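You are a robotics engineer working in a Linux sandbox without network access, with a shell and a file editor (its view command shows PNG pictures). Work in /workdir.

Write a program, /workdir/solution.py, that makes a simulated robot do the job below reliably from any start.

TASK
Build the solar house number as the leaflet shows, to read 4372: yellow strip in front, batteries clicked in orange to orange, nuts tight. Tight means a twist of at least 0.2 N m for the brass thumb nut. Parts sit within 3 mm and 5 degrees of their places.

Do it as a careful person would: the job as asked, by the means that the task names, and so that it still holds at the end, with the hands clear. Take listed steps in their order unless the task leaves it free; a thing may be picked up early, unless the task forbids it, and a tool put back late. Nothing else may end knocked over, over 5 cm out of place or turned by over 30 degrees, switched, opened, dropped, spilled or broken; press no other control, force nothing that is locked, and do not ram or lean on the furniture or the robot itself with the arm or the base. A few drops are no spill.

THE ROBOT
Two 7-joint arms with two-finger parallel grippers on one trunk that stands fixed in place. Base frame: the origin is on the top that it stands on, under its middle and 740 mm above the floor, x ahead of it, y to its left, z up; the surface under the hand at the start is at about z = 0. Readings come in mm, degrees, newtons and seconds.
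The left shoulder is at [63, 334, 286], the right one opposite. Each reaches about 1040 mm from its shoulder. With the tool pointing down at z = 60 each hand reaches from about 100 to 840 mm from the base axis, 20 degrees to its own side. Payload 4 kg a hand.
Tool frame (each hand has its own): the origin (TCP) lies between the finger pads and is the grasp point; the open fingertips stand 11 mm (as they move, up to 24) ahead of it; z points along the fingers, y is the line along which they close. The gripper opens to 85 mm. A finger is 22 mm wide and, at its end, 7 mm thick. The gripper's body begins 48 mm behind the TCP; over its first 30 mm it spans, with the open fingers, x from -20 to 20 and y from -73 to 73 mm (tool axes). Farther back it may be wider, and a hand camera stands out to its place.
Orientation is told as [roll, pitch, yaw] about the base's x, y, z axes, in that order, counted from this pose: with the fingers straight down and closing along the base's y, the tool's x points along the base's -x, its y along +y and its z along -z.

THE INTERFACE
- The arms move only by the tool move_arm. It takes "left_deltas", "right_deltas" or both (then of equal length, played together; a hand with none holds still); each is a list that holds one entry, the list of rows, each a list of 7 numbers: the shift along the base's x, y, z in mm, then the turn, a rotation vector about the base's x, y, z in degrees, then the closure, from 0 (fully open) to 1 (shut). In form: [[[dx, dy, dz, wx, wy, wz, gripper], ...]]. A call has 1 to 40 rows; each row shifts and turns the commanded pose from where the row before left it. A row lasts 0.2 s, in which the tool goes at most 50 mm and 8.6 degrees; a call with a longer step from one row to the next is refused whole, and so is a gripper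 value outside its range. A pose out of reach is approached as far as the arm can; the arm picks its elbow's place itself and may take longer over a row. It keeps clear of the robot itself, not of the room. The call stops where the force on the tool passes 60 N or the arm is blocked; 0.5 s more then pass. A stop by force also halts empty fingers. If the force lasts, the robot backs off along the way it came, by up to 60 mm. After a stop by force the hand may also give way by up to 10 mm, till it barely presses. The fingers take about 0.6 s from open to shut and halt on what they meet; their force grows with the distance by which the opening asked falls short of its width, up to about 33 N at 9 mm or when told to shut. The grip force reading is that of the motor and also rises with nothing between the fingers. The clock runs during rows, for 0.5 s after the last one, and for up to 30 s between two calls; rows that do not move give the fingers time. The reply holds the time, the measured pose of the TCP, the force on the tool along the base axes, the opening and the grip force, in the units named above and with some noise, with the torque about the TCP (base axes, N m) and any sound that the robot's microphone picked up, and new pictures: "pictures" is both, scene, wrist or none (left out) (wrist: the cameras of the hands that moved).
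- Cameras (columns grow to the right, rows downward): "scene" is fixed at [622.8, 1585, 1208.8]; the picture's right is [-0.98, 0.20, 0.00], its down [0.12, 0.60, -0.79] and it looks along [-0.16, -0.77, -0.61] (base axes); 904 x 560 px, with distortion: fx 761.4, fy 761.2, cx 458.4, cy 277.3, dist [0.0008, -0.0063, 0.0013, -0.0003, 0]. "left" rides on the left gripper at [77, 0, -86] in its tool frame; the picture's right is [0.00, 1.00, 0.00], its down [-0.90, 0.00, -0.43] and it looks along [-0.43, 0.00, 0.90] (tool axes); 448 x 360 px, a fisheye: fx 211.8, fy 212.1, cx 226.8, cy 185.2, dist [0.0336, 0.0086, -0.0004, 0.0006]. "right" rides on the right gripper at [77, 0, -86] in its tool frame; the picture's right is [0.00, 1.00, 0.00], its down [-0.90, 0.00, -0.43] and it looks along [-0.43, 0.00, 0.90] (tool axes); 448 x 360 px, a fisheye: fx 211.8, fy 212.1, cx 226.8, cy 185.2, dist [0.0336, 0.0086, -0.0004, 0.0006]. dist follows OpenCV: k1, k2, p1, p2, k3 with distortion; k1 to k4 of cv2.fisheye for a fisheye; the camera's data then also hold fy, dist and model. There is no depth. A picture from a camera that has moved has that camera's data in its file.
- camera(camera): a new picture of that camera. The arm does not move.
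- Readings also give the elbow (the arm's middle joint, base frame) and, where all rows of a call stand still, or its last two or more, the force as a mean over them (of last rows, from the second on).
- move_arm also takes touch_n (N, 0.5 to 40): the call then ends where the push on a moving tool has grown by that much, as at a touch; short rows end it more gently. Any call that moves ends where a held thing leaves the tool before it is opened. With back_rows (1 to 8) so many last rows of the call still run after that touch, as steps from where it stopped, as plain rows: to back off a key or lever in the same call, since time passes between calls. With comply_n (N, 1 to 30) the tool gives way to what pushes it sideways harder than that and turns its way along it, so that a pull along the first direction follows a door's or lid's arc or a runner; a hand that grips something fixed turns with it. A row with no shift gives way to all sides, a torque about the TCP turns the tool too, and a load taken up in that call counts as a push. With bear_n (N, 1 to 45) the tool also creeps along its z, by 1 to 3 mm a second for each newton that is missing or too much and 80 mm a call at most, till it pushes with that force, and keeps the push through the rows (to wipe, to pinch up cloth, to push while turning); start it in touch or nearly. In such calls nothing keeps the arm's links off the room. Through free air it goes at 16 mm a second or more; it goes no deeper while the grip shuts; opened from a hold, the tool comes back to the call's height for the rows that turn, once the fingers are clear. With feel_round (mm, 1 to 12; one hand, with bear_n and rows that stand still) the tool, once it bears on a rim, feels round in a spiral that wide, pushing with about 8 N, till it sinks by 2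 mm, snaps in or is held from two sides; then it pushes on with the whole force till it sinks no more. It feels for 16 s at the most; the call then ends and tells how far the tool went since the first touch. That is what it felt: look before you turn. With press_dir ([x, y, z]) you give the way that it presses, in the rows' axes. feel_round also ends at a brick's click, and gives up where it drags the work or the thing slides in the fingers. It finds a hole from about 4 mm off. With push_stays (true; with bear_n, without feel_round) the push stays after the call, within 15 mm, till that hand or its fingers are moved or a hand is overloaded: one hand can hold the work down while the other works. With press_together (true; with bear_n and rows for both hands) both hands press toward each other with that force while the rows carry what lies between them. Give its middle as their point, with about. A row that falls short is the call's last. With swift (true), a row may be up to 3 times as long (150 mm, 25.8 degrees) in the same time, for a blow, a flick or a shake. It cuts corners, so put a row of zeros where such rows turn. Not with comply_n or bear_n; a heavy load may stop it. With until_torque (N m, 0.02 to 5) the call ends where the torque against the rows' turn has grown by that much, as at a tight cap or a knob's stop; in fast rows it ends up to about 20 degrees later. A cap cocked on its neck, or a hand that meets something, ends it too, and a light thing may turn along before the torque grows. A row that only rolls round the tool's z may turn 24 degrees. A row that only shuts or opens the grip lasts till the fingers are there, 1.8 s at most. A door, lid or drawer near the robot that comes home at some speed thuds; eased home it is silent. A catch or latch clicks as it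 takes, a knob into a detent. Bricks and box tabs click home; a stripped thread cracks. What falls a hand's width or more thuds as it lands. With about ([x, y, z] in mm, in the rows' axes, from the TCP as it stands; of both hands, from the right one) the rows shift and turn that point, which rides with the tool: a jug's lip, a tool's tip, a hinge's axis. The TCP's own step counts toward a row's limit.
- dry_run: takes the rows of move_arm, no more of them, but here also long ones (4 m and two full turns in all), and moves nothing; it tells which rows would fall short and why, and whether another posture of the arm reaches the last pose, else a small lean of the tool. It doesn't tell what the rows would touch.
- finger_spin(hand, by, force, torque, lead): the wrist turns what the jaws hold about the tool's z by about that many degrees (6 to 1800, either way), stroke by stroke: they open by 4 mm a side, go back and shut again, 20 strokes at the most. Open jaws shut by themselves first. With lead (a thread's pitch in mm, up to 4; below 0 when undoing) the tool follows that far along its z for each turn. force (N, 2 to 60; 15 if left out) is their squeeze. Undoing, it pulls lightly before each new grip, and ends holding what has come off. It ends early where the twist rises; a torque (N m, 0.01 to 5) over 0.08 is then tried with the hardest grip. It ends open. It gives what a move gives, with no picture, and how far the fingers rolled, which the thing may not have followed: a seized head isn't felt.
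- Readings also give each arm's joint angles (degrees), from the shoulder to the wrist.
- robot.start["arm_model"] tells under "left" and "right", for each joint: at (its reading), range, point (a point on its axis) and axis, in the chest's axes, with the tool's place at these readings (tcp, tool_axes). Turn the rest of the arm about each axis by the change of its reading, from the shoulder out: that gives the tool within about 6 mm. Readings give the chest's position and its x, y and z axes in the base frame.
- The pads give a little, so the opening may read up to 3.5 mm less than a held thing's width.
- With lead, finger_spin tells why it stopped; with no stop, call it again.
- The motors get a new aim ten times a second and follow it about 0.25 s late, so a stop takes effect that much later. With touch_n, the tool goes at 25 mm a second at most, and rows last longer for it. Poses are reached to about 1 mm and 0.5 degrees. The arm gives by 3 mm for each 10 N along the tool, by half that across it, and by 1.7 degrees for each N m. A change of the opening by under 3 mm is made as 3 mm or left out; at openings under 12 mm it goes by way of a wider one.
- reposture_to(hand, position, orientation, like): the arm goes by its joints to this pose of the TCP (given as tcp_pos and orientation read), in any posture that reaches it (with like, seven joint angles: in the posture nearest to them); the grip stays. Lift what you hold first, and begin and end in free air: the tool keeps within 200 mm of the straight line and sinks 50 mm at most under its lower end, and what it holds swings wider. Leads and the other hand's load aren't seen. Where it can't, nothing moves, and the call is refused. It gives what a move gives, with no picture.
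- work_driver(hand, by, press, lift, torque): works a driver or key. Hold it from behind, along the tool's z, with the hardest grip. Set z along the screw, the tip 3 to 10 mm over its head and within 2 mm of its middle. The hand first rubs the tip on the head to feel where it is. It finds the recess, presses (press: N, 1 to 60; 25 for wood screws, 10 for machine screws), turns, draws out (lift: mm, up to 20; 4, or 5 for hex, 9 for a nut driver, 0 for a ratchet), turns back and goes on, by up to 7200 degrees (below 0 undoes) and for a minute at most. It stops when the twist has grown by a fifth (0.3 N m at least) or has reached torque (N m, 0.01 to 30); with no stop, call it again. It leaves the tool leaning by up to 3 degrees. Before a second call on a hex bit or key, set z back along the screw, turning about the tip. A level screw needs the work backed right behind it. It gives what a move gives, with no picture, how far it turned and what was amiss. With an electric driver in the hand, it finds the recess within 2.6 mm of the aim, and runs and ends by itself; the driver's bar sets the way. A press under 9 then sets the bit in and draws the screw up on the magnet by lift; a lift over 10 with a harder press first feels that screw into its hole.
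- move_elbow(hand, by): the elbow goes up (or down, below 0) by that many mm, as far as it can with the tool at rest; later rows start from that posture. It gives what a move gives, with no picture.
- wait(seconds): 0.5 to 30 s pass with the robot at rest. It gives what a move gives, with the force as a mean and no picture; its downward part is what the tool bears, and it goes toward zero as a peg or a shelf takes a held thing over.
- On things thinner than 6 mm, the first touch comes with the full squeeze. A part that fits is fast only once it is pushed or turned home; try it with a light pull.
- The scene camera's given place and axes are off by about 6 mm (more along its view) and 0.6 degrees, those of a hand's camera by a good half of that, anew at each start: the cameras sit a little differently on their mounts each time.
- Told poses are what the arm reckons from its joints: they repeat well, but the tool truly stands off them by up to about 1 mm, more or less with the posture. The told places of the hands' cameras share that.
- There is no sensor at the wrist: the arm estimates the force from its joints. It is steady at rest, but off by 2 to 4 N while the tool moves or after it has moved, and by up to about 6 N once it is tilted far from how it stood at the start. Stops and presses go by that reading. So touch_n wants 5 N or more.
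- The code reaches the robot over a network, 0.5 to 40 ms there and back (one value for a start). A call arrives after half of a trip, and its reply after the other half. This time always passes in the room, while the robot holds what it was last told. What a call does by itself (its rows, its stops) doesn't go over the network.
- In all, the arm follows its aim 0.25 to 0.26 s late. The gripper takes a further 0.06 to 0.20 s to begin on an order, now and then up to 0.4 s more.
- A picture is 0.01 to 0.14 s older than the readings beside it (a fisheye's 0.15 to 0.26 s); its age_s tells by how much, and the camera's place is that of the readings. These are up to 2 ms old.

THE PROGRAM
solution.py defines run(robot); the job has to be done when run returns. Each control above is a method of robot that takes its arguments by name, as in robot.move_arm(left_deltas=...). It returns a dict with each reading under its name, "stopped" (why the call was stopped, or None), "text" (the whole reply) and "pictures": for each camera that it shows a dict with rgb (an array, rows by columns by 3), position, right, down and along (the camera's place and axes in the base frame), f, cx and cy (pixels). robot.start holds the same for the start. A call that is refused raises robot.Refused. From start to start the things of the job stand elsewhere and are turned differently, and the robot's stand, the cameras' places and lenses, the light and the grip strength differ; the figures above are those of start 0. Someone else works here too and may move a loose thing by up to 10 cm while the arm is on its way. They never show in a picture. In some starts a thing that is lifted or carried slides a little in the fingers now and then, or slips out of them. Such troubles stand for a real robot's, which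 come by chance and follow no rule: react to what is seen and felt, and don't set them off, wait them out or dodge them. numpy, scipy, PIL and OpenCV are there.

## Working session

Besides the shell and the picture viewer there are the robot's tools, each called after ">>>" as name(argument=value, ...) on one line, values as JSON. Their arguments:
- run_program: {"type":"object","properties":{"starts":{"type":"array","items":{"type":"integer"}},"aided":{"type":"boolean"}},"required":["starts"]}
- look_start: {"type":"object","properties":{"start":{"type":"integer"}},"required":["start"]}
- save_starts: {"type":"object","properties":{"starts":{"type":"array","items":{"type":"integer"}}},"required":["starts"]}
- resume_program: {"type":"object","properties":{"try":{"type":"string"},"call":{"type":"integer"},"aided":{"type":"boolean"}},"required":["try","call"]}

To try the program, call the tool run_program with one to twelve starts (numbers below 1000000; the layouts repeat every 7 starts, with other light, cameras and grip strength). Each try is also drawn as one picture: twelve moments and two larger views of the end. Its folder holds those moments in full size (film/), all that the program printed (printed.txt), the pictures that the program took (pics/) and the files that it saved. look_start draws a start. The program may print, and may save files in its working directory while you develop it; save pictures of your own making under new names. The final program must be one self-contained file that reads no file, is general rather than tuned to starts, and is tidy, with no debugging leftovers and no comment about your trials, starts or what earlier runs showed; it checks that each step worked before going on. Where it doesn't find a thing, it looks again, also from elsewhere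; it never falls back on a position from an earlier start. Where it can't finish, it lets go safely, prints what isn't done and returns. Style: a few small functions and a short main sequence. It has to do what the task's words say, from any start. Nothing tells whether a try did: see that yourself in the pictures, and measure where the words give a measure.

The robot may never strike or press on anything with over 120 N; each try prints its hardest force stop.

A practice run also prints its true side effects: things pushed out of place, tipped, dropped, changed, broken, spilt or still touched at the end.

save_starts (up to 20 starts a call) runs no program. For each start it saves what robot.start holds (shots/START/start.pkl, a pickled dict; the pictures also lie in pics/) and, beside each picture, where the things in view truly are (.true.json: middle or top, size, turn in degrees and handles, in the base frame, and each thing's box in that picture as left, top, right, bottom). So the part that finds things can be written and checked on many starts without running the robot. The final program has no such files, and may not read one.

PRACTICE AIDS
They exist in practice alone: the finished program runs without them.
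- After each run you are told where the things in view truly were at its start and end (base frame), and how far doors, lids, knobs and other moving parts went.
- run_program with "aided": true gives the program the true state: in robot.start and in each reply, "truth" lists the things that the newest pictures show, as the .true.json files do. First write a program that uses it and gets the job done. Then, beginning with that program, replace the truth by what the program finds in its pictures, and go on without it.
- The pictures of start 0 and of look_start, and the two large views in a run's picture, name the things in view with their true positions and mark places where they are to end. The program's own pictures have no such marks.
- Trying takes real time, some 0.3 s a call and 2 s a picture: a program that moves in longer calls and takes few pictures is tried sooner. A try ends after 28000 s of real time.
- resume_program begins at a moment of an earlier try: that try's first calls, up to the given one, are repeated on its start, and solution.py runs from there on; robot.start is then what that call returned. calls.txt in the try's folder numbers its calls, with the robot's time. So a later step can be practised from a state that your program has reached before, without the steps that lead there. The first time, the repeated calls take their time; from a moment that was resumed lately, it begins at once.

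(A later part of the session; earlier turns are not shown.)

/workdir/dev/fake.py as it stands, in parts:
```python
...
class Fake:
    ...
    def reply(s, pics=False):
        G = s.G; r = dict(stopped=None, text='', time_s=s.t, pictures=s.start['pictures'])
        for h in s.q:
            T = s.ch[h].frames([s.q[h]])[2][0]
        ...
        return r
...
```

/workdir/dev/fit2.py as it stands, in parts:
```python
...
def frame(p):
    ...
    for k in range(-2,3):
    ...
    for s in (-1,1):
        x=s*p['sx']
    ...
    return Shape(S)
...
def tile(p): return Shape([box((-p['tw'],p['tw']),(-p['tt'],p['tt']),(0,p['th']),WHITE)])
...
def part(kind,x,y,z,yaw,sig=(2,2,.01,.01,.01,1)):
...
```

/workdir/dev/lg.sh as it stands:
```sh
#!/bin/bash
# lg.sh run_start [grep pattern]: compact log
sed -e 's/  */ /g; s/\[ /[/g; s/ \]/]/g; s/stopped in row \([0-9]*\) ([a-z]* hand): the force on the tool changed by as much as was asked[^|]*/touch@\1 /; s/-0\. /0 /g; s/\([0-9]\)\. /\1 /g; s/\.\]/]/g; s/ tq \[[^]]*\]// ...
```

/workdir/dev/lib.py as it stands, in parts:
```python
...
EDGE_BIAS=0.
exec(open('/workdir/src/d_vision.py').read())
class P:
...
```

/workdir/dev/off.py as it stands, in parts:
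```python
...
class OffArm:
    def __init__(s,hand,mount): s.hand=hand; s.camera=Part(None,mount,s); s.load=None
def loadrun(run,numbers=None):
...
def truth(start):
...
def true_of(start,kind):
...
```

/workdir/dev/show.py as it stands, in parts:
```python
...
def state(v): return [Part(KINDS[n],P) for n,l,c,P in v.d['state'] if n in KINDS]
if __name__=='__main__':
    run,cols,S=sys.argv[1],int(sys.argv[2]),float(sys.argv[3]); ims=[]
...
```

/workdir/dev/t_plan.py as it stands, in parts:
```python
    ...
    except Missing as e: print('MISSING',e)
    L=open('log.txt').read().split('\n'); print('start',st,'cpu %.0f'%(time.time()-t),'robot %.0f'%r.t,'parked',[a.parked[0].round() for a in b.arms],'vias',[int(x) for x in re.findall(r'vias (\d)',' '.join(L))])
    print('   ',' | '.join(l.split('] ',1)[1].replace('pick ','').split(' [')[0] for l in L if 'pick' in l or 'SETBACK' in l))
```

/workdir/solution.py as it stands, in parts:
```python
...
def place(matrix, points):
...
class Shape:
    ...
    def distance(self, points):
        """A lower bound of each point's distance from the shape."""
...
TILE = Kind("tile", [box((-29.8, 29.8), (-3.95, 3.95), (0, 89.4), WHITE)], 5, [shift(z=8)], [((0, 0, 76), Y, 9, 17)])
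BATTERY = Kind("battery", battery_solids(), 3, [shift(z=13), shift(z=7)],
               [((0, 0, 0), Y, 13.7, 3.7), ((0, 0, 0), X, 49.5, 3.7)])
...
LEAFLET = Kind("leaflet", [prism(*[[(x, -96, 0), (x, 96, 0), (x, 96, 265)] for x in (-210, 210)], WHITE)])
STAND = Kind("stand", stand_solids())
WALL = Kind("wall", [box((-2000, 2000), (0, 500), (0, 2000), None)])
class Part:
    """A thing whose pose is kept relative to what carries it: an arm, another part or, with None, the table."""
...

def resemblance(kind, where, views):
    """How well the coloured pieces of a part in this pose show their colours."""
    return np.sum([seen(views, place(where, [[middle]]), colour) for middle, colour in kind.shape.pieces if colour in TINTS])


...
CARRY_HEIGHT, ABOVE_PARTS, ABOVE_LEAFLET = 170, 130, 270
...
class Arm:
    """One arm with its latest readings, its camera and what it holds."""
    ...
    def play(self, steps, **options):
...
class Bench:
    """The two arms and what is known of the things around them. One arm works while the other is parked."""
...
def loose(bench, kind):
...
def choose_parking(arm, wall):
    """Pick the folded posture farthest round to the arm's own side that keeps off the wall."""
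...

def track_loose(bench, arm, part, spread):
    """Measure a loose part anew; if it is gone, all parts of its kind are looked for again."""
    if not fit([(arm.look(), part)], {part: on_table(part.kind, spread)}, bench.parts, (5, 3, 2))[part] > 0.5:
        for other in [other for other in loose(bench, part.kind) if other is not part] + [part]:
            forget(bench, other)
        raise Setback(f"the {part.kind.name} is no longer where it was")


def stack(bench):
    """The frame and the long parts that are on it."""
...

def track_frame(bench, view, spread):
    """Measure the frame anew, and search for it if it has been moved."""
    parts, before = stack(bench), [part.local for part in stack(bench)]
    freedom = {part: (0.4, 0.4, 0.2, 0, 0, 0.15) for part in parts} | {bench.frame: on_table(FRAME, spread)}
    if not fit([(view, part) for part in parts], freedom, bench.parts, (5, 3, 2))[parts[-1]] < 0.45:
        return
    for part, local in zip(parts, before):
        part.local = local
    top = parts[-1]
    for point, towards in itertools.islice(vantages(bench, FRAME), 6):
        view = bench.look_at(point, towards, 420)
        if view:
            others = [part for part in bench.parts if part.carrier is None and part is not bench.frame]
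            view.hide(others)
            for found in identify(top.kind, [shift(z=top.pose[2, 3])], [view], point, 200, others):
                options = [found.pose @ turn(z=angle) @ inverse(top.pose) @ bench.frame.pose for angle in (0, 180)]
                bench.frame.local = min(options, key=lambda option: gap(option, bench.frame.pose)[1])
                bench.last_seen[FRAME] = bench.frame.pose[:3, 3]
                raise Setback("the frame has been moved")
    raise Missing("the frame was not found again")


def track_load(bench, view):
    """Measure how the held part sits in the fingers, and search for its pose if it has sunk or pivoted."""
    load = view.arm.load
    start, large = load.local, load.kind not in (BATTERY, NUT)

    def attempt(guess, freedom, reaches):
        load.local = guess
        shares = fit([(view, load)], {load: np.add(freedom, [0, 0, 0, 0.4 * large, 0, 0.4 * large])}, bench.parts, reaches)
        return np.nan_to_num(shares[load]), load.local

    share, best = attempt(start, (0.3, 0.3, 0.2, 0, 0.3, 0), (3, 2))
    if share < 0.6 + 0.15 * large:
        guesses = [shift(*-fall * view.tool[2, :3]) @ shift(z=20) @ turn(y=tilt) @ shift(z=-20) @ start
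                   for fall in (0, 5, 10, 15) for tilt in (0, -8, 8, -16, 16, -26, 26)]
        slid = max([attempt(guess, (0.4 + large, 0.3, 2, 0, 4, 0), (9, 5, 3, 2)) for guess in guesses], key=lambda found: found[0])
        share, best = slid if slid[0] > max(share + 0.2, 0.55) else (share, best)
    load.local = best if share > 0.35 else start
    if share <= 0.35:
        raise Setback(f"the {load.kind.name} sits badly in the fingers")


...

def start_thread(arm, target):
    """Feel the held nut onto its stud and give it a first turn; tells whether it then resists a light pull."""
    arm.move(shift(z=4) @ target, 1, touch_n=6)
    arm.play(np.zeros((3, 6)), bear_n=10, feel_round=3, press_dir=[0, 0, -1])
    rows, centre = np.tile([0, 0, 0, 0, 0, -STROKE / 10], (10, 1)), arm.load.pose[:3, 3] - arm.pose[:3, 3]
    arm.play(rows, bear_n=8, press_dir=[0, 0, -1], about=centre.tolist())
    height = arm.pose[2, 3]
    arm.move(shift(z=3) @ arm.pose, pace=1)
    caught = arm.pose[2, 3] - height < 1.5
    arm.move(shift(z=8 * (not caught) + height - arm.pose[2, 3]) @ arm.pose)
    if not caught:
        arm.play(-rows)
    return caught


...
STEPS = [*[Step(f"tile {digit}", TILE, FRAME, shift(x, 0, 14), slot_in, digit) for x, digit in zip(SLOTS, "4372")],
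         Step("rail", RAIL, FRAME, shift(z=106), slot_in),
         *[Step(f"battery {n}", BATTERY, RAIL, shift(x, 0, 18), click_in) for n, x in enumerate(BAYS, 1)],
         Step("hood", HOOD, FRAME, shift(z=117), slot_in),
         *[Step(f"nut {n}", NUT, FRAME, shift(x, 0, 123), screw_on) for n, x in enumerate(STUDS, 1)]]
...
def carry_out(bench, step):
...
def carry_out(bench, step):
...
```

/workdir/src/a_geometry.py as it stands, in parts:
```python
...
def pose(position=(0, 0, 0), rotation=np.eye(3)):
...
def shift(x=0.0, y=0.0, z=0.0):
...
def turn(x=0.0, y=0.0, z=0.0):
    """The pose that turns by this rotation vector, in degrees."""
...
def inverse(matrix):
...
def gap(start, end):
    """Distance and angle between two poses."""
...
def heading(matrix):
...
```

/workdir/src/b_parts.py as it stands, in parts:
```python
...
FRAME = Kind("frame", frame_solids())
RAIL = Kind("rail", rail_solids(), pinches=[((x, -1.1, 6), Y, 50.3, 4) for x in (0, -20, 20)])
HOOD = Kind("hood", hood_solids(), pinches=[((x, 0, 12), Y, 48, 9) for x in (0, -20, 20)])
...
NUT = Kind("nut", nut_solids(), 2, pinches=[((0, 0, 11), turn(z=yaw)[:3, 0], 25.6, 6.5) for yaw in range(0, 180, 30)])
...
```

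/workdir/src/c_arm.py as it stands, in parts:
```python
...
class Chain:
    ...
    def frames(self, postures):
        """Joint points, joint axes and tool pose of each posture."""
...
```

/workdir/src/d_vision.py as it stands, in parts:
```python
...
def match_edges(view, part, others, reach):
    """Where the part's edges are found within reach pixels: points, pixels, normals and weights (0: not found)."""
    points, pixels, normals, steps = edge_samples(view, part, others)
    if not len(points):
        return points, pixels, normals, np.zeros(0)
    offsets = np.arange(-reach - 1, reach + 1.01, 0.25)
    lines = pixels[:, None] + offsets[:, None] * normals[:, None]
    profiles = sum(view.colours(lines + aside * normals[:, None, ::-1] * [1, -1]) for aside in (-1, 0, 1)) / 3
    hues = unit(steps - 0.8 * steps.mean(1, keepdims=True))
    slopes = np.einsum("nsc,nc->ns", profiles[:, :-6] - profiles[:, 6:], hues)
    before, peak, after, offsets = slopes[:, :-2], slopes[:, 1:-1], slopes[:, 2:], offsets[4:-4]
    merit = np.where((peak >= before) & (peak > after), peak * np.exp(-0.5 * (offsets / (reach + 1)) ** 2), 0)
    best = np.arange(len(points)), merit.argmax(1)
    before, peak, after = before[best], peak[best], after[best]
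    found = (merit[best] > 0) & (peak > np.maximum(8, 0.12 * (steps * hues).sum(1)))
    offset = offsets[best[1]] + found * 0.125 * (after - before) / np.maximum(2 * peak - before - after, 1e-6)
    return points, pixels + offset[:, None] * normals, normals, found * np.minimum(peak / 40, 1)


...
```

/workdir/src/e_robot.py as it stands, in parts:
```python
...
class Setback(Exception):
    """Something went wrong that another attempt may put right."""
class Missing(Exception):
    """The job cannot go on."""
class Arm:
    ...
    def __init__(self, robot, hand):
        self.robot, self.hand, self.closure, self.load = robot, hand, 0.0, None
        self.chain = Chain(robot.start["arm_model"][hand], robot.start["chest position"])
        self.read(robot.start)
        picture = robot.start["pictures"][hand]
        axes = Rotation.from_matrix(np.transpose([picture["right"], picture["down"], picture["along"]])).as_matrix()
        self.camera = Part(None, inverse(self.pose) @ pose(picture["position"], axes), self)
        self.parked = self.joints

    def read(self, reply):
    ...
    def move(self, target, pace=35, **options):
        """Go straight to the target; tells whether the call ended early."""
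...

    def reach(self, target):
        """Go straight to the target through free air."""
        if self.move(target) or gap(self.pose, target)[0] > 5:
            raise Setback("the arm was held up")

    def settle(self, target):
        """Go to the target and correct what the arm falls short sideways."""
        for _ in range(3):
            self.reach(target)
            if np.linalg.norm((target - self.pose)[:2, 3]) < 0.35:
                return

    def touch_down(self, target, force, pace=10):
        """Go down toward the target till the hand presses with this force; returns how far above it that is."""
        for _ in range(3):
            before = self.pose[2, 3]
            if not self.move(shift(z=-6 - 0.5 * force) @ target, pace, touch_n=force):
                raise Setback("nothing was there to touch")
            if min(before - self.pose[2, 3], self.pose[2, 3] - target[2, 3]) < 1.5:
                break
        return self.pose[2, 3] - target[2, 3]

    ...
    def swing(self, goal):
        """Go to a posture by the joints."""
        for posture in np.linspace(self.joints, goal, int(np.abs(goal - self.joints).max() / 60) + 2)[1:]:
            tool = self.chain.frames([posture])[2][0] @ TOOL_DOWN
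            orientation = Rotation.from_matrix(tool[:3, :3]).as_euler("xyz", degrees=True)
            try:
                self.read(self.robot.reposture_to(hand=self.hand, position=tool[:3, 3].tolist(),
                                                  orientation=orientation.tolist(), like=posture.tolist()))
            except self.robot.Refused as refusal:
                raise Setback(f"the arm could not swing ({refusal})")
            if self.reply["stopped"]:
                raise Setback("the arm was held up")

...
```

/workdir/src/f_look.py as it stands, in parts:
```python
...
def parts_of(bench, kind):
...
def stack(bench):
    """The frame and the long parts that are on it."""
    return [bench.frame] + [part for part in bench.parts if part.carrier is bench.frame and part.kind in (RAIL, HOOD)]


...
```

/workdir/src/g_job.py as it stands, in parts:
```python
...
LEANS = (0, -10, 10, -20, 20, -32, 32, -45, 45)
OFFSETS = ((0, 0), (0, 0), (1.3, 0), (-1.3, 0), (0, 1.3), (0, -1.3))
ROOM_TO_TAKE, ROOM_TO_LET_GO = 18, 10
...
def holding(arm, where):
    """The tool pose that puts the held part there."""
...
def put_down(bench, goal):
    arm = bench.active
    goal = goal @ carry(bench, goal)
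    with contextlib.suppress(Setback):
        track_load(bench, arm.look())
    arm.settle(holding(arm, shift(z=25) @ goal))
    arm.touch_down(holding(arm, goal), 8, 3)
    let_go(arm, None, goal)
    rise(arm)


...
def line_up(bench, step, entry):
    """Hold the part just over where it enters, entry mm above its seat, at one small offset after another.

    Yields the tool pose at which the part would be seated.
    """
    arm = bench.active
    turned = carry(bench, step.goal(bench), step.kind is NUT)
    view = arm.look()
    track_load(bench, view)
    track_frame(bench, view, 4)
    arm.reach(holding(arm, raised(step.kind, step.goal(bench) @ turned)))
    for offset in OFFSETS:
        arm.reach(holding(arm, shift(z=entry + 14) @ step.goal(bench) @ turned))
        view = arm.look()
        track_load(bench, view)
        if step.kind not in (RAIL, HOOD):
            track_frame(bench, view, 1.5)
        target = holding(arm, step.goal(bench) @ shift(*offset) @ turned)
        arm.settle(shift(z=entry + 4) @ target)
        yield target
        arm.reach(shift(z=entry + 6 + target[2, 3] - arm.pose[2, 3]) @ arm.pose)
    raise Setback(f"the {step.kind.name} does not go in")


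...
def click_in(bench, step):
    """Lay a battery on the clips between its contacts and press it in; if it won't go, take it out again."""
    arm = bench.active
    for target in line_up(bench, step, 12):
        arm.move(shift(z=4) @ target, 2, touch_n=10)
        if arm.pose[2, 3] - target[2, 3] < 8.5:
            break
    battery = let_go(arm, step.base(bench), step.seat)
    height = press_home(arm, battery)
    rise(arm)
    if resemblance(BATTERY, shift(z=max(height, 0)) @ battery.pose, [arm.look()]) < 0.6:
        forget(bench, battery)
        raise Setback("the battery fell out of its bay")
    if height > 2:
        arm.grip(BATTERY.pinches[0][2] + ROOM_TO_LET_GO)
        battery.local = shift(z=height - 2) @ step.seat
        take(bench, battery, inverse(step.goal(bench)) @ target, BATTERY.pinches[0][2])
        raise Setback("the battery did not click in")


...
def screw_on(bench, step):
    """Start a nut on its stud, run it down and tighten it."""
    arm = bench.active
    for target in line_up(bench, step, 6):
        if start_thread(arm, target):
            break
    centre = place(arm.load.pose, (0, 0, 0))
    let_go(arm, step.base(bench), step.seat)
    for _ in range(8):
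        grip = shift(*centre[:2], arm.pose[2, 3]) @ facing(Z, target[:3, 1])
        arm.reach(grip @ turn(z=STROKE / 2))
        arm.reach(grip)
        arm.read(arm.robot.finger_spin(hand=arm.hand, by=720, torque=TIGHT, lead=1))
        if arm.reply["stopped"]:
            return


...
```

View /workdir/v/m.png

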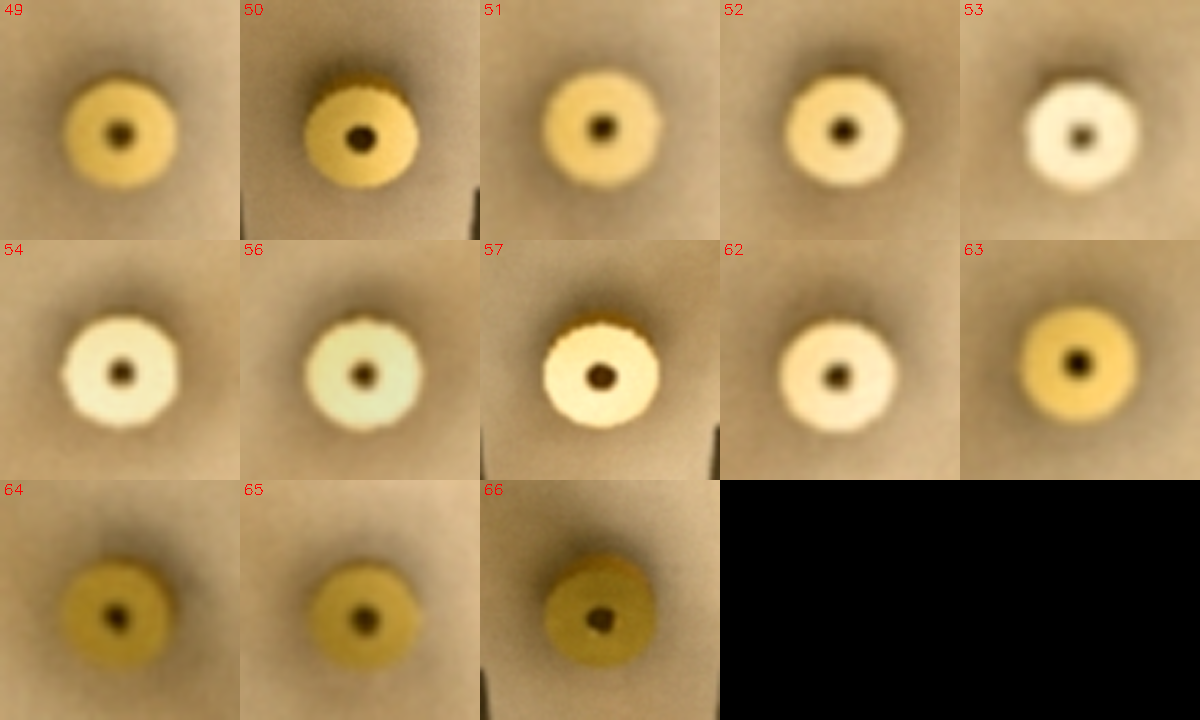

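```bash
cd /workdir; dev/lg.sh 019_start1 . 190 | sed -n '/===== rail/,$p' | grep -v route | head -90
```

```text
[106 t197] ===== rail
[106 t197] pick rail right lean 10 [75 58 0 35 4 78 -24]
[113 t213] fit v26 rail 0.98 d[-0.1 0.3 0 0 0 0] err [-0.8 1.4 -0] yaw 0.2 tilt 0
[115 t215] fit v27 rail 0.93 d[-0.1 -0.1 0 0 0 -0] err [-0.7 1.4 -0] yaw 0.2 tilt 0
[118 t220] reply right [261.7 359.7 194.4] f [1.1, 0.7, -1.7] w 3.9 | stopped in row 5 (right hand): the held thing left the tool; the commanded pose is now the measured one | heard: thud
[118 t220] SETBACK the rail slipped out of the fingers
[121 t225] fit v28 rail 0.99 d[-2 0.1 0 0 0 -0.8] err [-1.8 1.9 0] yaw -0.4 tilt 0
[121 t225] spot rail [([260.0, 358.0], -125, None)]
[121 t225] pick rail right lean 10 [75 57 0 37 4 77 -21]
[124 t230] fit v29 rail 0.98 d[-0.6 -0.5 0 0 0 0.1] err [-1 1.7 0] yaw -0.3 tilt 0
[126 t232] fit v30 rail 0.96 d[0.2 0.2 0 0 0 -0] err [-1.3 1.8 0] yaw -0.4 tilt 0
[131 t240] fit v31 rail 0.95 d[-0.1 0 -0.4 0.2 -0.1 0.1] err [-0.5 1.8 0.1] yaw 0.1 tilt 0
[131 t240] fit v31 frame 0.79 d[1.9 1.7 0 0 0 0.1] err [-1.8 1.2 -0.5] yaw 0.2 tilt 0
[134 t242] fit v32 rail 0.95 d[0 0 -0.1 0.1 0 -0] err [-0.3 2 0.4] yaw 0.2 tilt 1
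[138 t247] reply right [365.3 245.1 130.2] f [0.2, -0.8, 1.3] w 50.4 | touch@4 | 
[138 t247] touch 10 height 0.52 aside before [0.85 -0.14] after [-0.15 0.66] f [0.2 -0.8 1.3]
[140 t249] ===== battery 1
[140 t249] pick battery right lean 10 [75 31 0 87 -11 60 77]
[145 t258] fit v33 battery 0.90 d[-0.3 0.8 0 0 0 -0.2] err [1.2 1.7 0] yaw -0.3 tilt 0
[147 t260] fit v34 battery 0.88 d[0.1 -0.1 0 0 0 1] err [1.4 1.6 0] yaw 0.7 tilt 0
[153 t272] fit v35 battery 0.85 d[-0.2 0 0 0 0.1 -0] err [-0.1 0.7 0.4] yaw 0.3 tilt 0
[153 t272] fit v35 frame 0.88 d[0.5 0.1 0 0 0 0.1] err [-2.2 1.6 -0.5] yaw 0.3 tilt 0 ; rail 0.93 d[0.5 -0.3 0.2 0 0 0.1] err [-0.3 2.6 0.2] yaw 0.4 tilt 0
[156 t275] fit v36 battery 0.72 d[-0.1 0 0 0 0.1 -0] err [-0.3 0.7 0.7] yaw 0.3 tilt 0
[156 t275] fit v36 frame 0.71 d[-0.1 0.5 0 0 0 0.1] err [-2.5 1.2 -0.5] yaw 0.4 tilt 0 ; rail 0.91 d[-0.1 0.2 -0.1 0 0 -0.1] err [-0.7 2.4 0.2] yaw 0.4 tilt 0
[158 t278] reply right [411.7 291.8 156.6] f [1.1, -0.1, 0.0] w 13.6 | touch@7 | 
[161 t280] fit v37 battery 0.82 d[-0.2 0 0 0 0.1 -0] err [0.6 0.9 0.3] yaw 0.3 tilt 1
[161 t280] fit v37 frame 0.74 d[-0.2 0.2 0 0 0 -0.1] err [-2.5 0.9 -0.5] yaw 0.3 tilt 0 ; rail 0.93 d[-0.2 0 0 0 0 -0] err [-0.9 2.1 0.2] yaw 0.2 tilt 0
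[166 t286] SETBACK the arm was held up
[168 t287] fit v38 battery 0.85 d[-0.1 0 0 0 0.1 -0] err [0.5 0.5 0.3] yaw 0.3 tilt 2
[168 t287] fit v38 frame 0.85 d[0.2 -0.5 0 0 0 -0.1] err [-2.3 1.4 -0.5] yaw 0.2 tilt 0 ; rail 0.93 d[0 -0.4 0.1 0 0 0.1] err [-0.6 2.2 0.3] yaw 0.3 tilt 0
[171 t290] fit v39 battery 0.84 d[-0.1 0 0 0 0.1 -0] err [0 0.7 -0.1] yaw 0.3 tilt 2
[171 t290] fit v39 frame 0.79 d[0 0 0 0 0 0.2] err [-2.3 1.4 -0.5] yaw 0.4 tilt 0 ; rail 0.89 d[0 0.3 0 0 0 -0.1] err [-0.7 2.5 0.3] yaw 0.4 tilt 0
[176 t295] SETBACK the arm was held up
[178 t297] fit v40 battery 0.85 d[-0.1 0 0 0 0.1 -0] err [0.5 0.4 0.6] yaw 0.3 tilt 2
[178 t297] fit v40 frame 0.85 d[0.1 0.3 0 0 0 -0.2] err [-2.7 1.2 -0.5] yaw 0.2 tilt 0 ; rail 0.91 d[0.2 -0.3 0.2 0 0 0.1] err [-0.9 2 0.4] yaw 0.3 tilt 0
[181 t300] fit v41 battery 0.79 d[0 0 0.1 0 0.1 -0] err [1.3 0.5 -0.3] yaw 0.3 tilt 2
[181 t300] fit v41 frame 0.57 d[-0.1 -0.7 0 0 0 0.1] err [-2 1.6 -0.5] yaw 0.3 tilt 0 ; rail 0.97 d[-0.2 0 0 0 0 0] err [-0.4 2.4 0.5] yaw 0.3 tilt 0
[186 t307] SETBACK the arm was held up
[191 t315] fit v42 battery 0.85 d[0.1 0 0 0 0.1 -0] err [1.8 0.6 0.2] yaw -0.5 tilt 2
[193 t319] reply right [138.8 179.3 36.9] f [-0.3, 0.7, -2.1] w 13.6 | touch@10 | 
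[193 t319] touch 8 height 1.38 aside before [-0.02 0.14] after [0.58 0.44] f [-0.3 0.7 -2.1]
[195 t322] pick battery right lean 10 [75 31 0 86 -11 60 78]
[197 t324] fit v43 battery 0.97 d[-0.7 0.4 0 0 0 1] err [1.1 0.7 0] yaw 0.7 tilt 0
[199 t326] fit v44 battery 0.85 d[0.4 0.1 0 0 0 -0.1] err [1.4 1 0] yaw 0.6 tilt 0
[206 t341] fit v45 battery 0.85 d[-0.1 0 0 0 0.1 0] err [0 0.4 -0] yaw 0.3 tilt 1
[206 t341] fit v45 frame 0.80 d[0.5 0.2 0 0 0 0] err [-2.5 1.8 -0.5] yaw 0.3 tilt 0 ; rail 0.92 d[0 -0.2 0.1 0 0 0.1] err [-0.9 2.4 0.5] yaw 0.4 tilt 0
[209 t343] fit v46 battery 0.78 d[0 0 0 0 0.1 0] err [0.5 0.1 -0.1] yaw 0.4 tilt 1
[209 t343] fit v46 frame 0.66 d[-0.3 0 0 0 0 0.2] err [-2.3 1.6 -0.5] yaw 0.5 tilt 0 ; rail 0.94 d[-0.1 0.3 -0.1 0 0 -0.1] err [-0.7 2.5 0.4] yaw 0.5 tilt 0
[212 t347] SETBACK the arm was held up
[214 t349] fit v47 battery 0.85 d[-0.1 0 0 0 0.1 0] err [0.3 1.3 -0.3] yaw 0.2 tilt 1
[214 t349] fit v47 frame 0.80 d[0.4 -0.1 0 0 0 -0.1] err [-2.5 2 -0.5] yaw 0.4 tilt 0 ; rail 0.93 d[0.1 -0.2 -0.1 0 0 0] err [-0.9 2.7 0.3] yaw 0.4 tilt 0
[217 t352] fit v48 battery 0.84 d[-0.1 0 0 0 0.1 0] err [0.3 0.9 -0.2] yaw 0.2 tilt 1
[217 t352] fit v48 frame 0.66 d[-0.5 0.1 0 0 0 0.1] err [-2.2 1.5 -0.5] yaw 0.4 tilt 0 ; rail 0.89 d[-0.1 0.4 0 0 0 -0.1] err [-0.7 2.6 0.3] yaw 0.3 tilt 0
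[220 t355] SETBACK the arm was held up
[222 t357] fit v49 battery 0.85 d[0 -0.1 0 0 0.1 0] err [1.3 0.5 -0.3] yaw 0.2 tilt 1
[222 t357] fit v49 frame 0.79 d[0.1 0.2 0 0 0 -0] err [-2.4 1.4 -0.5] yaw 0.4 tilt 0 ; rail 0.95 d[0.1 -0.2 0.1 0 0 0] err [-0.7 2.3 0.3] yaw 0.3 tilt 0
[225 t360] fit v50 battery 0.83 d[0 0 0 0 0.1 0] err [0 0.6 0.2] yaw -0.3 tilt 1
[225 t360] fit v50 frame 0.66 d[0.1 0 0 0 0 0] err [-2.4 1.5 -0.5] yaw 0.4 tilt 0 ; rail 0.97 d[-0.1 0 0 0 0 0] err [-0.8 2.3 0.3] yaw 0.4 tilt 0
[228 t363] SETBACK the arm was held up
[233 t372] fit v51 battery 0.85 d[0.2 0.1 0 0 0 0] err [1.6 1.4 0.2] yaw 0.5 tilt 1
[236 t377] reply right [137.6 179.3 35.5] f [-1.0, -0.5, 1.9] w 13.6 | touch@11 | 
[236 t377] touch 8 height -0.15 aside before [0.16 -0.07] after [-0.24 -0.07] f [-1 -0.5 1.9]
[238 t380] pick battery right lean 10 [75 31 0 86 -11 61 78]
[240 t381] fit v52 battery 0.97 d[-0.6 0.2 0 0 0 -0.3] err [1.6 1.3 0] yaw -0.7 tilt 0
[242 t384] fit v53 battery 0.96 d[0.2 0 0 0 0 1] err [1.8 1.4 0] yaw 0.3 tilt 0
[249 t399] fit v54 battery 0.85 d[-0.2 0 0 0 0 -0] err [0.7 0.9 0.6] yaw 0.2 tilt 1
[249 t399] fit v54 frame 0.61 d[-0.3 0 0 0 0 -0.2] err [-2.2 1.3 -0.5] yaw 0.2 tilt 0 ; rail 0.92 d[0 -0.1 0 0 0 0] err [-0.5 2 0.4] yaw 0.2 tilt 0
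[252 t402] fit v55 battery 0.64 d[-0.1 0.1 0 0 0 -0] err [0.2 0.1 0.5] yaw 0.2 tilt 1
[252 t402] fit v55 frame 0.62 d[0.3 0.1 0 0 0 0.2] err [-2.5 1.5 -0.5] yaw 0.4 tilt 0 ; rail 0.89 d[0.1 0.3 -0.1 0 0 -0.1] err [-0.8 2.4 0.3] yaw 0.3 tilt 0
[255 t406] SETBACK the arm was held up
[257 t407] fit v56 battery 0.85 d[-0.1 0 0 0 0.1 0] err [0.4 0.3 0.3] yaw 0.3 tilt 1
[257 t407] fit v56 frame 0.85 d[0.1 -0.3 0 0 0 -0] err [-2.4 1.8 -0.5] yaw 0.4 tilt 0 ; rail 0.95 d[0 -0.2 0 0 0 0.1] err [-0.7 2.5 0.3] yaw 0.3 tilt 0
[260 t410] fit v57 battery 0.73 d[-0.1 0 0 0 0.1 0] err [1 0.8 0] yaw 0.3 tilt 1
[260 t410] fit v57 frame 0.71 d[-0.6 0.3 0 0 0 -0] err [-2.2 1.1 -0.5] yaw 0.3 tilt 0 ; rail 0.97 d[-0.1 0.1 0 0 0 -0.1] err [-0.7 2 0.3] yaw 0.2 tilt 0
[265 t415] SETBACK the arm was held up
[267 t417] fit v58 battery 0.85 d[-0.1 0 0 0 0.1 0] err [0.4 1 0.4] yaw 0.3 tilt 2
[267 t417] fit v58 frame 0.85 d[0.5 -0.4 0 0 0 0] err [-2.3 1.8 -0.5] yaw 0.4 tilt 0 ; rail 0.94 d[-0.1 -0.2 0 0 0 0] err [-0.8 2.4 0.3] yaw 0.3 tilt 0
[270 t420] fit v59 battery 0.85 d[-0.1 0 0 0 0.1 0] err [0 0.8 0.5] yaw 0.3 tilt 1
[270 t420] fit v59 frame 0.57 d[0.2 0.2 0 0 0 0.1] err [-2.6 1.8 -0.5] yaw 0.4 tilt 0 ; rail 0.92 d[0.1 0.1 0 0 0 -0] err [-1 2.5 0.3] yaw 0.4 tilt 0
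[272 t423] reply right [412.1 291.9 156.6] f [-0.3, -0.2, 0.9] w 13.6 | touch@6 | 
[275 t425] fit v60 battery 0.71 d[-0.1 0 0 0 0.1 0] err [0.5 0.4 0.2] yaw 0.3 tilt 2
[275 t425] fit v60 frame 0.49 d[-0.6 0.4 0 0 0 -0.1] err [-2.4 1.1 -0.5] yaw 0.3 tilt 0 ; rail 0.87 d[0.1 0.1 0 0 0 -0.1] err [-0.7 1.9 0.3] yaw 0.2 tilt 0
[282 t432] fit v61 battery 0.77 d[-0.1 0 0 0 0.1 0] err [1.1 0.7 0.2] yaw 0.3 tilt 2
[282 t432] fit v61 frame 0.39 d[0.2 -0.1 0 0 0 0.1] err [-2.5 1.4 -0.5] yaw 0.4 tilt 0 ; rail 0.86 d[-0.1 0.1 0 0 0 -0] err [-0.8 2.3 0.3] yaw 0.3 tilt 0
[289 t442] reply right [417.3 297.7 155.9] f [-5.0, -9.4, 29.4] w 0.0 | None | heard: snap
[289 t442] SETBACK nothing was there to touch
[291 t444] SETBACK the arm was held up
```

```bash
cd /workdir; python3 - <<'E'
import re
def sub(f,a,b):
    s=open(f).read(); assert s.count(a)==1,(f,a,s.count(a)); open(f,'w').write(s.replace(a,b))
sub('src/d_vision.py','''    slopes = np.einsum("nsc,nc->ns", profiles[:, :-6] - profiles[:, 6:], hues)
''','''    changes = profiles[:, :-6] - profiles[:, 6:]
    glossy = (part.kind is NUT) & (np.linalg.norm(steps, axis=1, keepdims=True) < 110)  # glare can reverse these steps
    slopes = np.where(glossy, np.linalg.norm(changes, axis=2), np.einsum("nsc,nc->ns", changes, hues))
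''')
sub('src/e_robot.py','''        self.robot, self.hand, self.closure, self.load = robot, hand, 0.0, None
''','''        self.robot, self.hand, self.closure, self.load, self.kind = robot, hand, 0.0, None, None
''')
sub('dev/off.py','s.load=None','s.load=s.kind=None')
sub('src/e_robot.py','''    def reach(self, target):
        """Go straight to the target through free air."""
        if self.move(target) or gap(self.pose, target)[0] > 5:
            raise Setback("the arm was held up")

    def settle(self, target):
        """Go to the target and correct what the arm falls short sideways."""
        for _ in range(3):
            self.reach(target)
            if np.linalg.norm((target - self.pose)[:2, 3]) < 0.35:
                return
''','''    def reach(self, target, within=3):
        """Go straight to the target through free air, and correct what the arm falls short."""
        for _ in range(3):
            if self.move(target) or np.linalg.norm((target - self.pose)[:3, 3] / [within, within, 3]) < 1:
                break
        if self.reply["stopped"] or gap(self.pose, target)[0] > 5:
            raise Setback("the arm was held up")
''')
sub('src/e_robot.py','shift(z=-6 - 0.5 * force)','shift(z=-6 - 1.2 * force)')
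sub('src/e_robot.py','''            except self.robot.Refused as refusal:
                raise Setback(f"the arm could not swing ({refusal})")
''','''            except self.robot.Refused:
                for tool in self.chain.frames(np.linspace(self.joints, posture, 5)[1:])[2]:
                    self.reach(tool)
''')
sub('src/f_look.py','''    """The frame and the long parts that are on it."""
    return [bench.frame] + [part for part in bench.parts if part.carrier is bench.frame and part.kind in (RAIL, HOOD)]
''','''    """The frame and the long parts that are on it, from the bottom up."""
    return [bench.frame] + [part for kind in (RAIL, HOOD) for part in parts_of(bench, kind) if part.carrier is bench.frame]
''')
sub('src/g_job.py','OFFSETS = ((0, 0), (0, 0), (1.3, 0), (-1.3, 0), (0, 1.3), (0, -1.3))','OFFSETS = ((0, 0), (1.3, 0), (-1.3, 0), (0, 1.6), (0, -1.6), (2.6, 0), (-2.6, 0))')
sub('src/g_job.py','arm.settle(holding(arm, shift(z=25) @ goal))','arm.reach(holding(arm, shift(z=25) @ goal), 0.5)')
sub('src/g_job.py','arm.settle(shift(z=entry + 4) @ target)','arm.reach(shift(z=entry + 4) @ target, 0.4)')
sub('src/g_job.py','''        arm.move(shift(z=4) @ target, 2, touch_n=10)
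        if arm.pose[2, 3] - target[2, 3] < 8.5:
            break
''','''        if arm.touch_down(target, 9, 2) < 8.5:
            break
''')
sub('src/g_job.py','''        if arm.reply["stopped"]:
            return
''','''        if "torque asked for" in str(arm.reply["stopped"]):
            return
    raise Missing("the nut does not get tight")
''')
E
dev/build.sh dev/hooks.py; time python3 dev/t_track.py 019_start3 019_start5 018_start2 018_start3 2>&1 | grep -i nut
```

```text
1431 solution.py
load nut hi                n 10 min 0.86 (s5 v52) med 0.92 mean [-0.4  0.8 -0.8 22.2] sd [ 0.6  0.6  0.7 28.5]
load nut lo                n  2 min 0.82 (s3 v59) med 0.87 mean [  0.6   0.3   0.8 -33.8] sd [ 0.   0.3  0.5 12.4]
loose nut hi               n  7 min 0.71 (s3 v62) med 0.77 mean [ -0.3   0.6  -0.  -27.1] sd [ 0.6  0.7  0.  29.4]
loose nut lo               n  4 min 0.65 (s3 v66) med 0.78 mean [ -0.1   0.3  -0.  -13.6] sd [ 0.5  0.5  0.  29.8]
moved loose nut (0, 15)        n 11 max 0.26 (v65) med 0.20 nan 0
moved loose nut (20, 0)        n 11 max 0.29 (v62) med 0.18 nan 0
rail under nut hi          n 10 min -1.00 (s5 v53) med 0.67 mean [-0.   0.8 -0.6 -0.1] sd [0.5 0.5 0.  0.2]
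rail under nut lo          n  2 min 0.67 (s3 v68) med 0.77 mean [-0.5  0.9 -0.6 -0.2] sd [0.3 0.1 0.  0. ]
real	1m6.878s
user	1m58.868s
sys	0m9.033s
```

```bash
cd /workdir; mkdir -p /tmp/w; python3 - <<'E'
import sys; sys.path.insert(0,'/workdir/dev'); from off import *
EDGE={0:(-45,578),1:(-45,533),2:(0,684),3:(0,777),4:(0,737),5:(0,787),6:(0,782)}
for st in range(7):
    fr=true_of(st,FRAME)[0]; a,d=EDGE[st]; T=turn(z=a-90)@shift(y=d); T=T@shift((inverse(T)@fr)[0,3]); I=inverse(T)
    print('L',st,'robot',I[:2,3].round(),round(heading(I)))
    print('   ','; '.join('%s %s'%(n,[(int((I@u)[0,3]),int((I@u)[1,3]),round(heading(I@u))) for u in L]) for n,L in truth(st).items() if 'tile' not in n or 'rack' in n))
E
cat dev/t_why.py
```

```text
L 0 robot [ 413. -578.] 135
    house number frame [(0, -432, 3)]; lamp rail [(14, -608, -2)]; solar panel hood [(372, -355, 6)]; solar light battery [(284, -471, 80), (326, -477, -100), (368, -485, 80)]; brass thumb nut [(306, -613, 19), (497, -446, 1)]; leaflet [(-11, -180, 1)]; cell rest [(326, -477, -10)]; grooved tile rack [(-347, -445, 16)]
L 1 robot [ 431. -533.] 135
    house number frame [(0, -447, 1)]; lamp rail [(-9, -603, 7)]; solar panel hood [(363, -421, -9)]; solar light battery [(208, -564, 102), (248, -554, -78), (289, -546, 102)]; brass thumb nut [(354, -607, 28), (441, -650, 26)]; leaflet [(-53, -198, 21)]; grooved tile rack [(-335, -626, -15)]; cell rest [(248, -554, 12)]
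L 2 robot [  48. -684.] 90
    house number frame [(0, -434, 18)]; lamp rail [(-10, -576, -2)]; solar panel hood [(358, -406, 3)]; solar light battery [(203, -684, 109), (243, -670, -71), (282, -656, 109)]; brass thumb nut [(311, -560, -26), (440, -678, -19)]; leaflet [(-1, -153, 2)]; wall plug box [(548, -124, 7)]; grooved tile rack [(-365, -400, -1)]
L 3 robot [ 294. -777.] 90
    house number frame [(0, -475, 1)]; lamp rail [(-6, -601, -7)]; solar panel hood [(402, -428, -18)]; solar light battery [(215, -665, 123), (251, -642, -57), (287, -619, 123)]; brass thumb nut [(398, -637, -14), (480, -552, 21)]; grooved tile rack [(-369, -504, -15)]; leaflet [(-118, -231, -17)]; cell rest [(251, -642, 33)]
L 4 robot [ -32. -737.] 90
    house number frame [(0, -479, 7)]; lamp rail [(5, -615, -12)]; solar panel hood [(375, -374, -23)]; solar light battery [(237, -552, 78), (278, -561, -102), (319, -569, 78)]; brass thumb nut [(423, -628, -17), (447, -529, 23)]; leaflet [(-20, -211, -5)]; wall plug box [(568, -127, 7)]; cell rest [(278, -561, -12)]; grooved tile rack [(-350, -463, 26)]
L 5 robot [ 297. -787.] 90
    house number frame [(0, -446, -13)]; lamp rail [(3, -587, -6)]; solar panel hood [(406, -473, 5)]; solar light battery [(228, -644, 75), (269, -655, -105), (309, -666, 75)]; brass thumb nut [(400, -613, -19), (405, -545, -8)]; leaflet [(-49, -164, -3)]; cell rest [(269, -655, -15)]; grooved tile rack [(-329, -629, 29)]
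L 6 robot [ 304. -782.] 90
    house number frame [(0, -441, -5)]; lamp rail [(-12, -587, 17)]; solar panel hood [(409, -403, 12)]; solar light battery [(230, -669, 99), (272, -662, -81), (314, -656, 99)]; brass thumb nut [(391, -520, 24), (433, -632, -14)]; leaflet [(-145, -163, 8)]; grooved tile rack [(-319, -580, 1)]; cell rest [(272, -662, 9)]
"""Why grips fail: t_why.py start step_index [part_index]"""
import sys,os; sys.path.insert(0,'/workdir/dev'); from fake import Fake; import off
os.chdir('/tmp/w')
EDGE={0:(-45,578),1:(-45,533),2:(0,684),3:(0,777),4:(0,737),5:(0,787),6:(0,782)}
G={}; exec(open('/workdir/solution.py').read(),G); globals().update({k:v for k,v in G.items() if not k.startswith('__')})
def why(b,arm,targets,balls,width,taken):
    sp=[arm.chain.spans(t) for t in targets]
    if not all(sp): return 'span%s'%[int(np.linalg.norm(place(t,(0,0,-WRIST_TO_TCP))-arm.chain.shoulder)) for t in targets]
    P,sw=arm.chain.postures(targets[0])
    if not len(P): return 'noIK'
    def worst(P,balls,floor,taken):
        o=b.other(arm); c,r=arm.chain.balls(P,balls); nb=o.chain.balls([o.parked],hand_balls(OPEN))
        g={'other':(ball_gaps(c,r,*nb)-10,0),'floor':(c[:,6:,2]-r[6:]-floor,6),'self':(ball_gaps(c[:,12:],r[12:],c[:,:6],r[:6])-5,12)}
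        for i,p in enumerate(b.parts):
            s=slice(3,20 if p is taken else None); g[p.kind.name+str(i)]=(p.kind.shape.distance(place(inverse(p.pose),c[:,s]))-r[s],3)
        n=min(g,key=lambda n:g[n][0].min()); return g[n][0].min(),'%s ball%d %.0f'%(n,g[n][0].min(0).argmin()+g[n][1],g[n][0].min())
    cl=b.room(arm,P,balls,b.floor)
    if cl.max()<=MARGIN: return 'hover:'+worst(P[[cl.argmax()]],balls,b.floor,None)[1]
    W,ok=arm.chain.follow(P[cl>MARGIN],targets)
    if not ok.any(): return 'follow %s'%W[0,-1].round()
    m=max(worst(w,hand_balls(width),0,taken) for w in W[ok])
    return 'OK' if m[0]>.5 else 'way:'+m[1]
for spec in sys.argv[1:]:
    st,si,pi=map(int,spec.split(','))
    r=Fake(G,st); b=Bench(r)
    for k in (FRAME,LEAFLET,HOOD,RAIL,TILE,BATTERY,NUT): b.parts+=[Part(k,T@k.rests[0]) for T in off.true_of(st,k)]
    for p in parts_of(b,TILE): p.digit=dict(four='4',three='3',seven='7',two='2',five='5')[[n for n,L in off.truth(st).items() if gap(L[0],p.pose)[0]<9][0].split()[1]]
    b.frame=b.parts[1]; a,d=EDGE[st%7]; wall=Part(WALL,turn(z=a-90)@shift(y=d-15)); b.parts.append(wall); b.floor=ABOVE_PARTS
    for arm in b.arms: choose_parking(arm,wall)
    step=STEPS[si]; part=[p for p in loose(b,step.kind) if p.digit==step.digit][pi]
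    for s in STEPS[:si]:
        p=[p for p in loose(b,s.kind) if p.digit==s.digit and p is not part]
        if p: p[0].carrier,p[0].local=s.base(b),s.seat
    print('==',st,step.name,part.pose[:3,3].round(),round(heading(part.pose)))
    for arm in b.arms:
        last=None
        for cost,lean,grip,width in sorted(grips(part),key=lambda g:(round(heading(part.pose@g[2])/90) if 0 else (g[2][1,1]>0),g[1])):
            if cost!=3*abs(lean) or abs(grip[1,1])<.99: continue
            w1=why(b,arm,[raised(part.kind,part.pose)@grip,part.pose@grip],hand_balls(OPEN),width+18,part)
            goal=step.goal(b); b.parts.remove(part)
            w2=why(b,arm,[raised(part.kind,goal)@grip,goal@grip],np.r_[hand_balls(width),load_balls(Part(part.kind,inverse(grip)))],width+12,None); b.parts.append(part)
            if not w1.startswith('span') or last!='span': print(' ',arm.hand,int(grip[1,1]>0),lean,w1,'|',w2)
            last=w1[:4]
```

```bash
cd /workdir; cat > dev/t_rand.py <<'E'
"""Planner-only dry run with the fake robot: t_rand.py seeds... (seeds below 7: the practice layouts)."""
import sys,os,time,re; sys.path.insert(0,'/workdir/dev'); from fake import Fake; import off
SRC=open('/workdir/solution.py').read()
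EDGE={0:(-45,578),1:(-45,533),2:(0,684),3:(0,777),4:(0,737),5:(0,787),6:(0,782)}
def layout(seed):
    if seed<7:
        P=[Part(k,T@k.rests[0]) for k in (FRAME,LEAFLET,HOOD,RAIL,TILE,BATTERY,NUT) for T in off.true_of(seed,k)]
        for p in P:
            if p.kind is TILE: p.digit=dict(four='4',three='3',seven='7',two='2',five='5')[[n for n,L in off.truth(seed).items() if gap(L[0],p.pose)[0]<9][0].split()[1]]
        a,d=EDGE[seed]; return P,turn(z=a-90)@shift(y=d-15)
    g=np.random.default_rng(seed); U=g.uniform
    R=shift(U(400,440),U(-585,-525))@turn(z=135) if g.random()<.3 else shift(U(-40,310),U(-790,-680))@turn(z=90)
    I=inverse(R)
    while 1:
        at=lambda x,y,a:I@shift(U(*x),U(*y))@turn(z=U(-a,a))
        P=[Part(FRAME,at((-10,10),(-485,-425),18)),Part(LEAFLET,at((-150,50),(-235,-150),21)),Part(HOOD,at((350,415),(-480,-350),25)),Part(RAIL,at((-15,15),(-620,-570),18))]
        rack=at((-375,-315),(-635,-395),30); rest=at((240,330),(-670,-470),33)
        for d,(x,y) in zip('43725',((40,55),(78,-55),(-40,55),(-78,-55),(0,-55))): P.append(Part(TILE,rack@shift(x,y,8))); P[-1].digit=d
        P+=[Part(BATTERY,rest@shift(x,0,13)@turn(z=a)) for x,a in ((-42,90),(0,-90),(42,90))]+[Part(NUT,at((300,500),(-685,-440),30)) for _ in range(2)]
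        Q=P+[Part(STAND,shift())]
        pts=lambda p:place(p.pose,np.stack(np.meshgrid(*[np.linspace(*p.kind.shape.bounds[:,i],n) for i,n in enumerate((12,3,2))]),-1).reshape(-1,3))
        if all(b.kind.shape.distance(place(inverse(b.pose),pts(a))).min()>(32 if NUT in (a.kind,b.kind) else 15) for a in P for b in Q if a is not b and not (a.kind is b.kind is not NUT)): return P,I@shift(y=-15)
def setup(seed):
    G={}; exec(SRC,G); globals().update({k:v for k,v in G.items() if not k.startswith('__')})
    r=Fake(G,seed%7); b=Bench(r); P,W=layout(seed); b.parts+=P; b.frame=P[0]; wall=Part(WALL,W); b.parts.append(wall); b.floor=ABOVE_PARTS
    for arm in b.arms: arm.reach(shift(z=60)@arm.pose); choose_parking(arm,wall)
    for n in ('track_loose','track_load','track_frame'): G[n]=lambda *a:None
    Arm.look=lambda s:None; Arm.touch_down=lambda s,T,*f:(s.reach(T),0)[1]; G['resemblance']=lambda *a:1
    def fpick(bench,part,arm,grip,width,posture):
        g=Arm.grip; Arm.grip=lambda s,w:g(s,w or width); r.hold[arm.hand]=0
        try: G['_p'](bench,part,arm,grip,width,posture)
        finally: Arm.grip=g
    G['start_thread']=lambda arm,T:(arm.reach(T),arm.play(np.tile([0,0,0,0,0,-20.],(10,1))),True)[2]
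    G['_p']=G['pick']; G['pick']=fpick; r.finger_spin=lambda **k:dict(r.reply(),stopped='torque asked for')
    return G,r,b
if __name__=='__main__':
  for st in map(int,sys.argv[1:]):
    os.makedirs(f'/tmp/w/{st}',exist_ok=True); os.chdir(f'/tmp/w/{st}')
    if os.path.exists('log.txt'): os.remove('log.txt')
    G,r,b=setup(st); t=time.time()
    try:
        for s in STEPS: carry_out(b,s)
    except Missing as e: print('MISSING',s.name,e,[p.pose[:2,3].round().tolist() for p in loose(b,s.kind) if p.digit==s.digit])
    L=open('log.txt').read().split('\n'); print('seed',st,'cpu %.0f'%(time.time()-t),'robot %.0f'%r.t,'frame',b.frame.pose[:2,3].round(),round(heading(b.frame.pose)))
    print('   ',' '.join(re.sub(r'pick (\w)\w+ (\w)\w+ lean ',r'\1\2',l.split('] ',1)[1]).split(' [')[0].replace('SETBACK','!') for l in L if 'pick' in l or 'SETBACK' in l),flush=True)
E
cp solution.py /tmp/sol_a.py; sed -i 's#SRC=open(.*#SRC=open(os.environ.get("SOL","/workdir/solution.py")).read()#' dev/t_rand.py
(SOL=/tmp/sol_a.py OMP_NUM_THREADS=1 OPENBLAS_NUM_THREADS=1 nohup python3 dev/t_rand.py $(seq 10 49) > /tmp/rand_a.txt 2>&1 &) ; sleep 45; cat /tmp/rand_a.txt
```

```text
MISSING rail the rail is out of reach [[115.0, 20.0]]
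seed 10 cpu 5 robot 120 frame [246.  41.] -78
    tl0 tr20 tl0 tl20
seed 11 cpu 36 robot 326 frame [370. 216.] -139
    tl0 tl0 tl0 tl0 rr0 br20 bl32 br0 hr10 nr0 nl0 nr0
```

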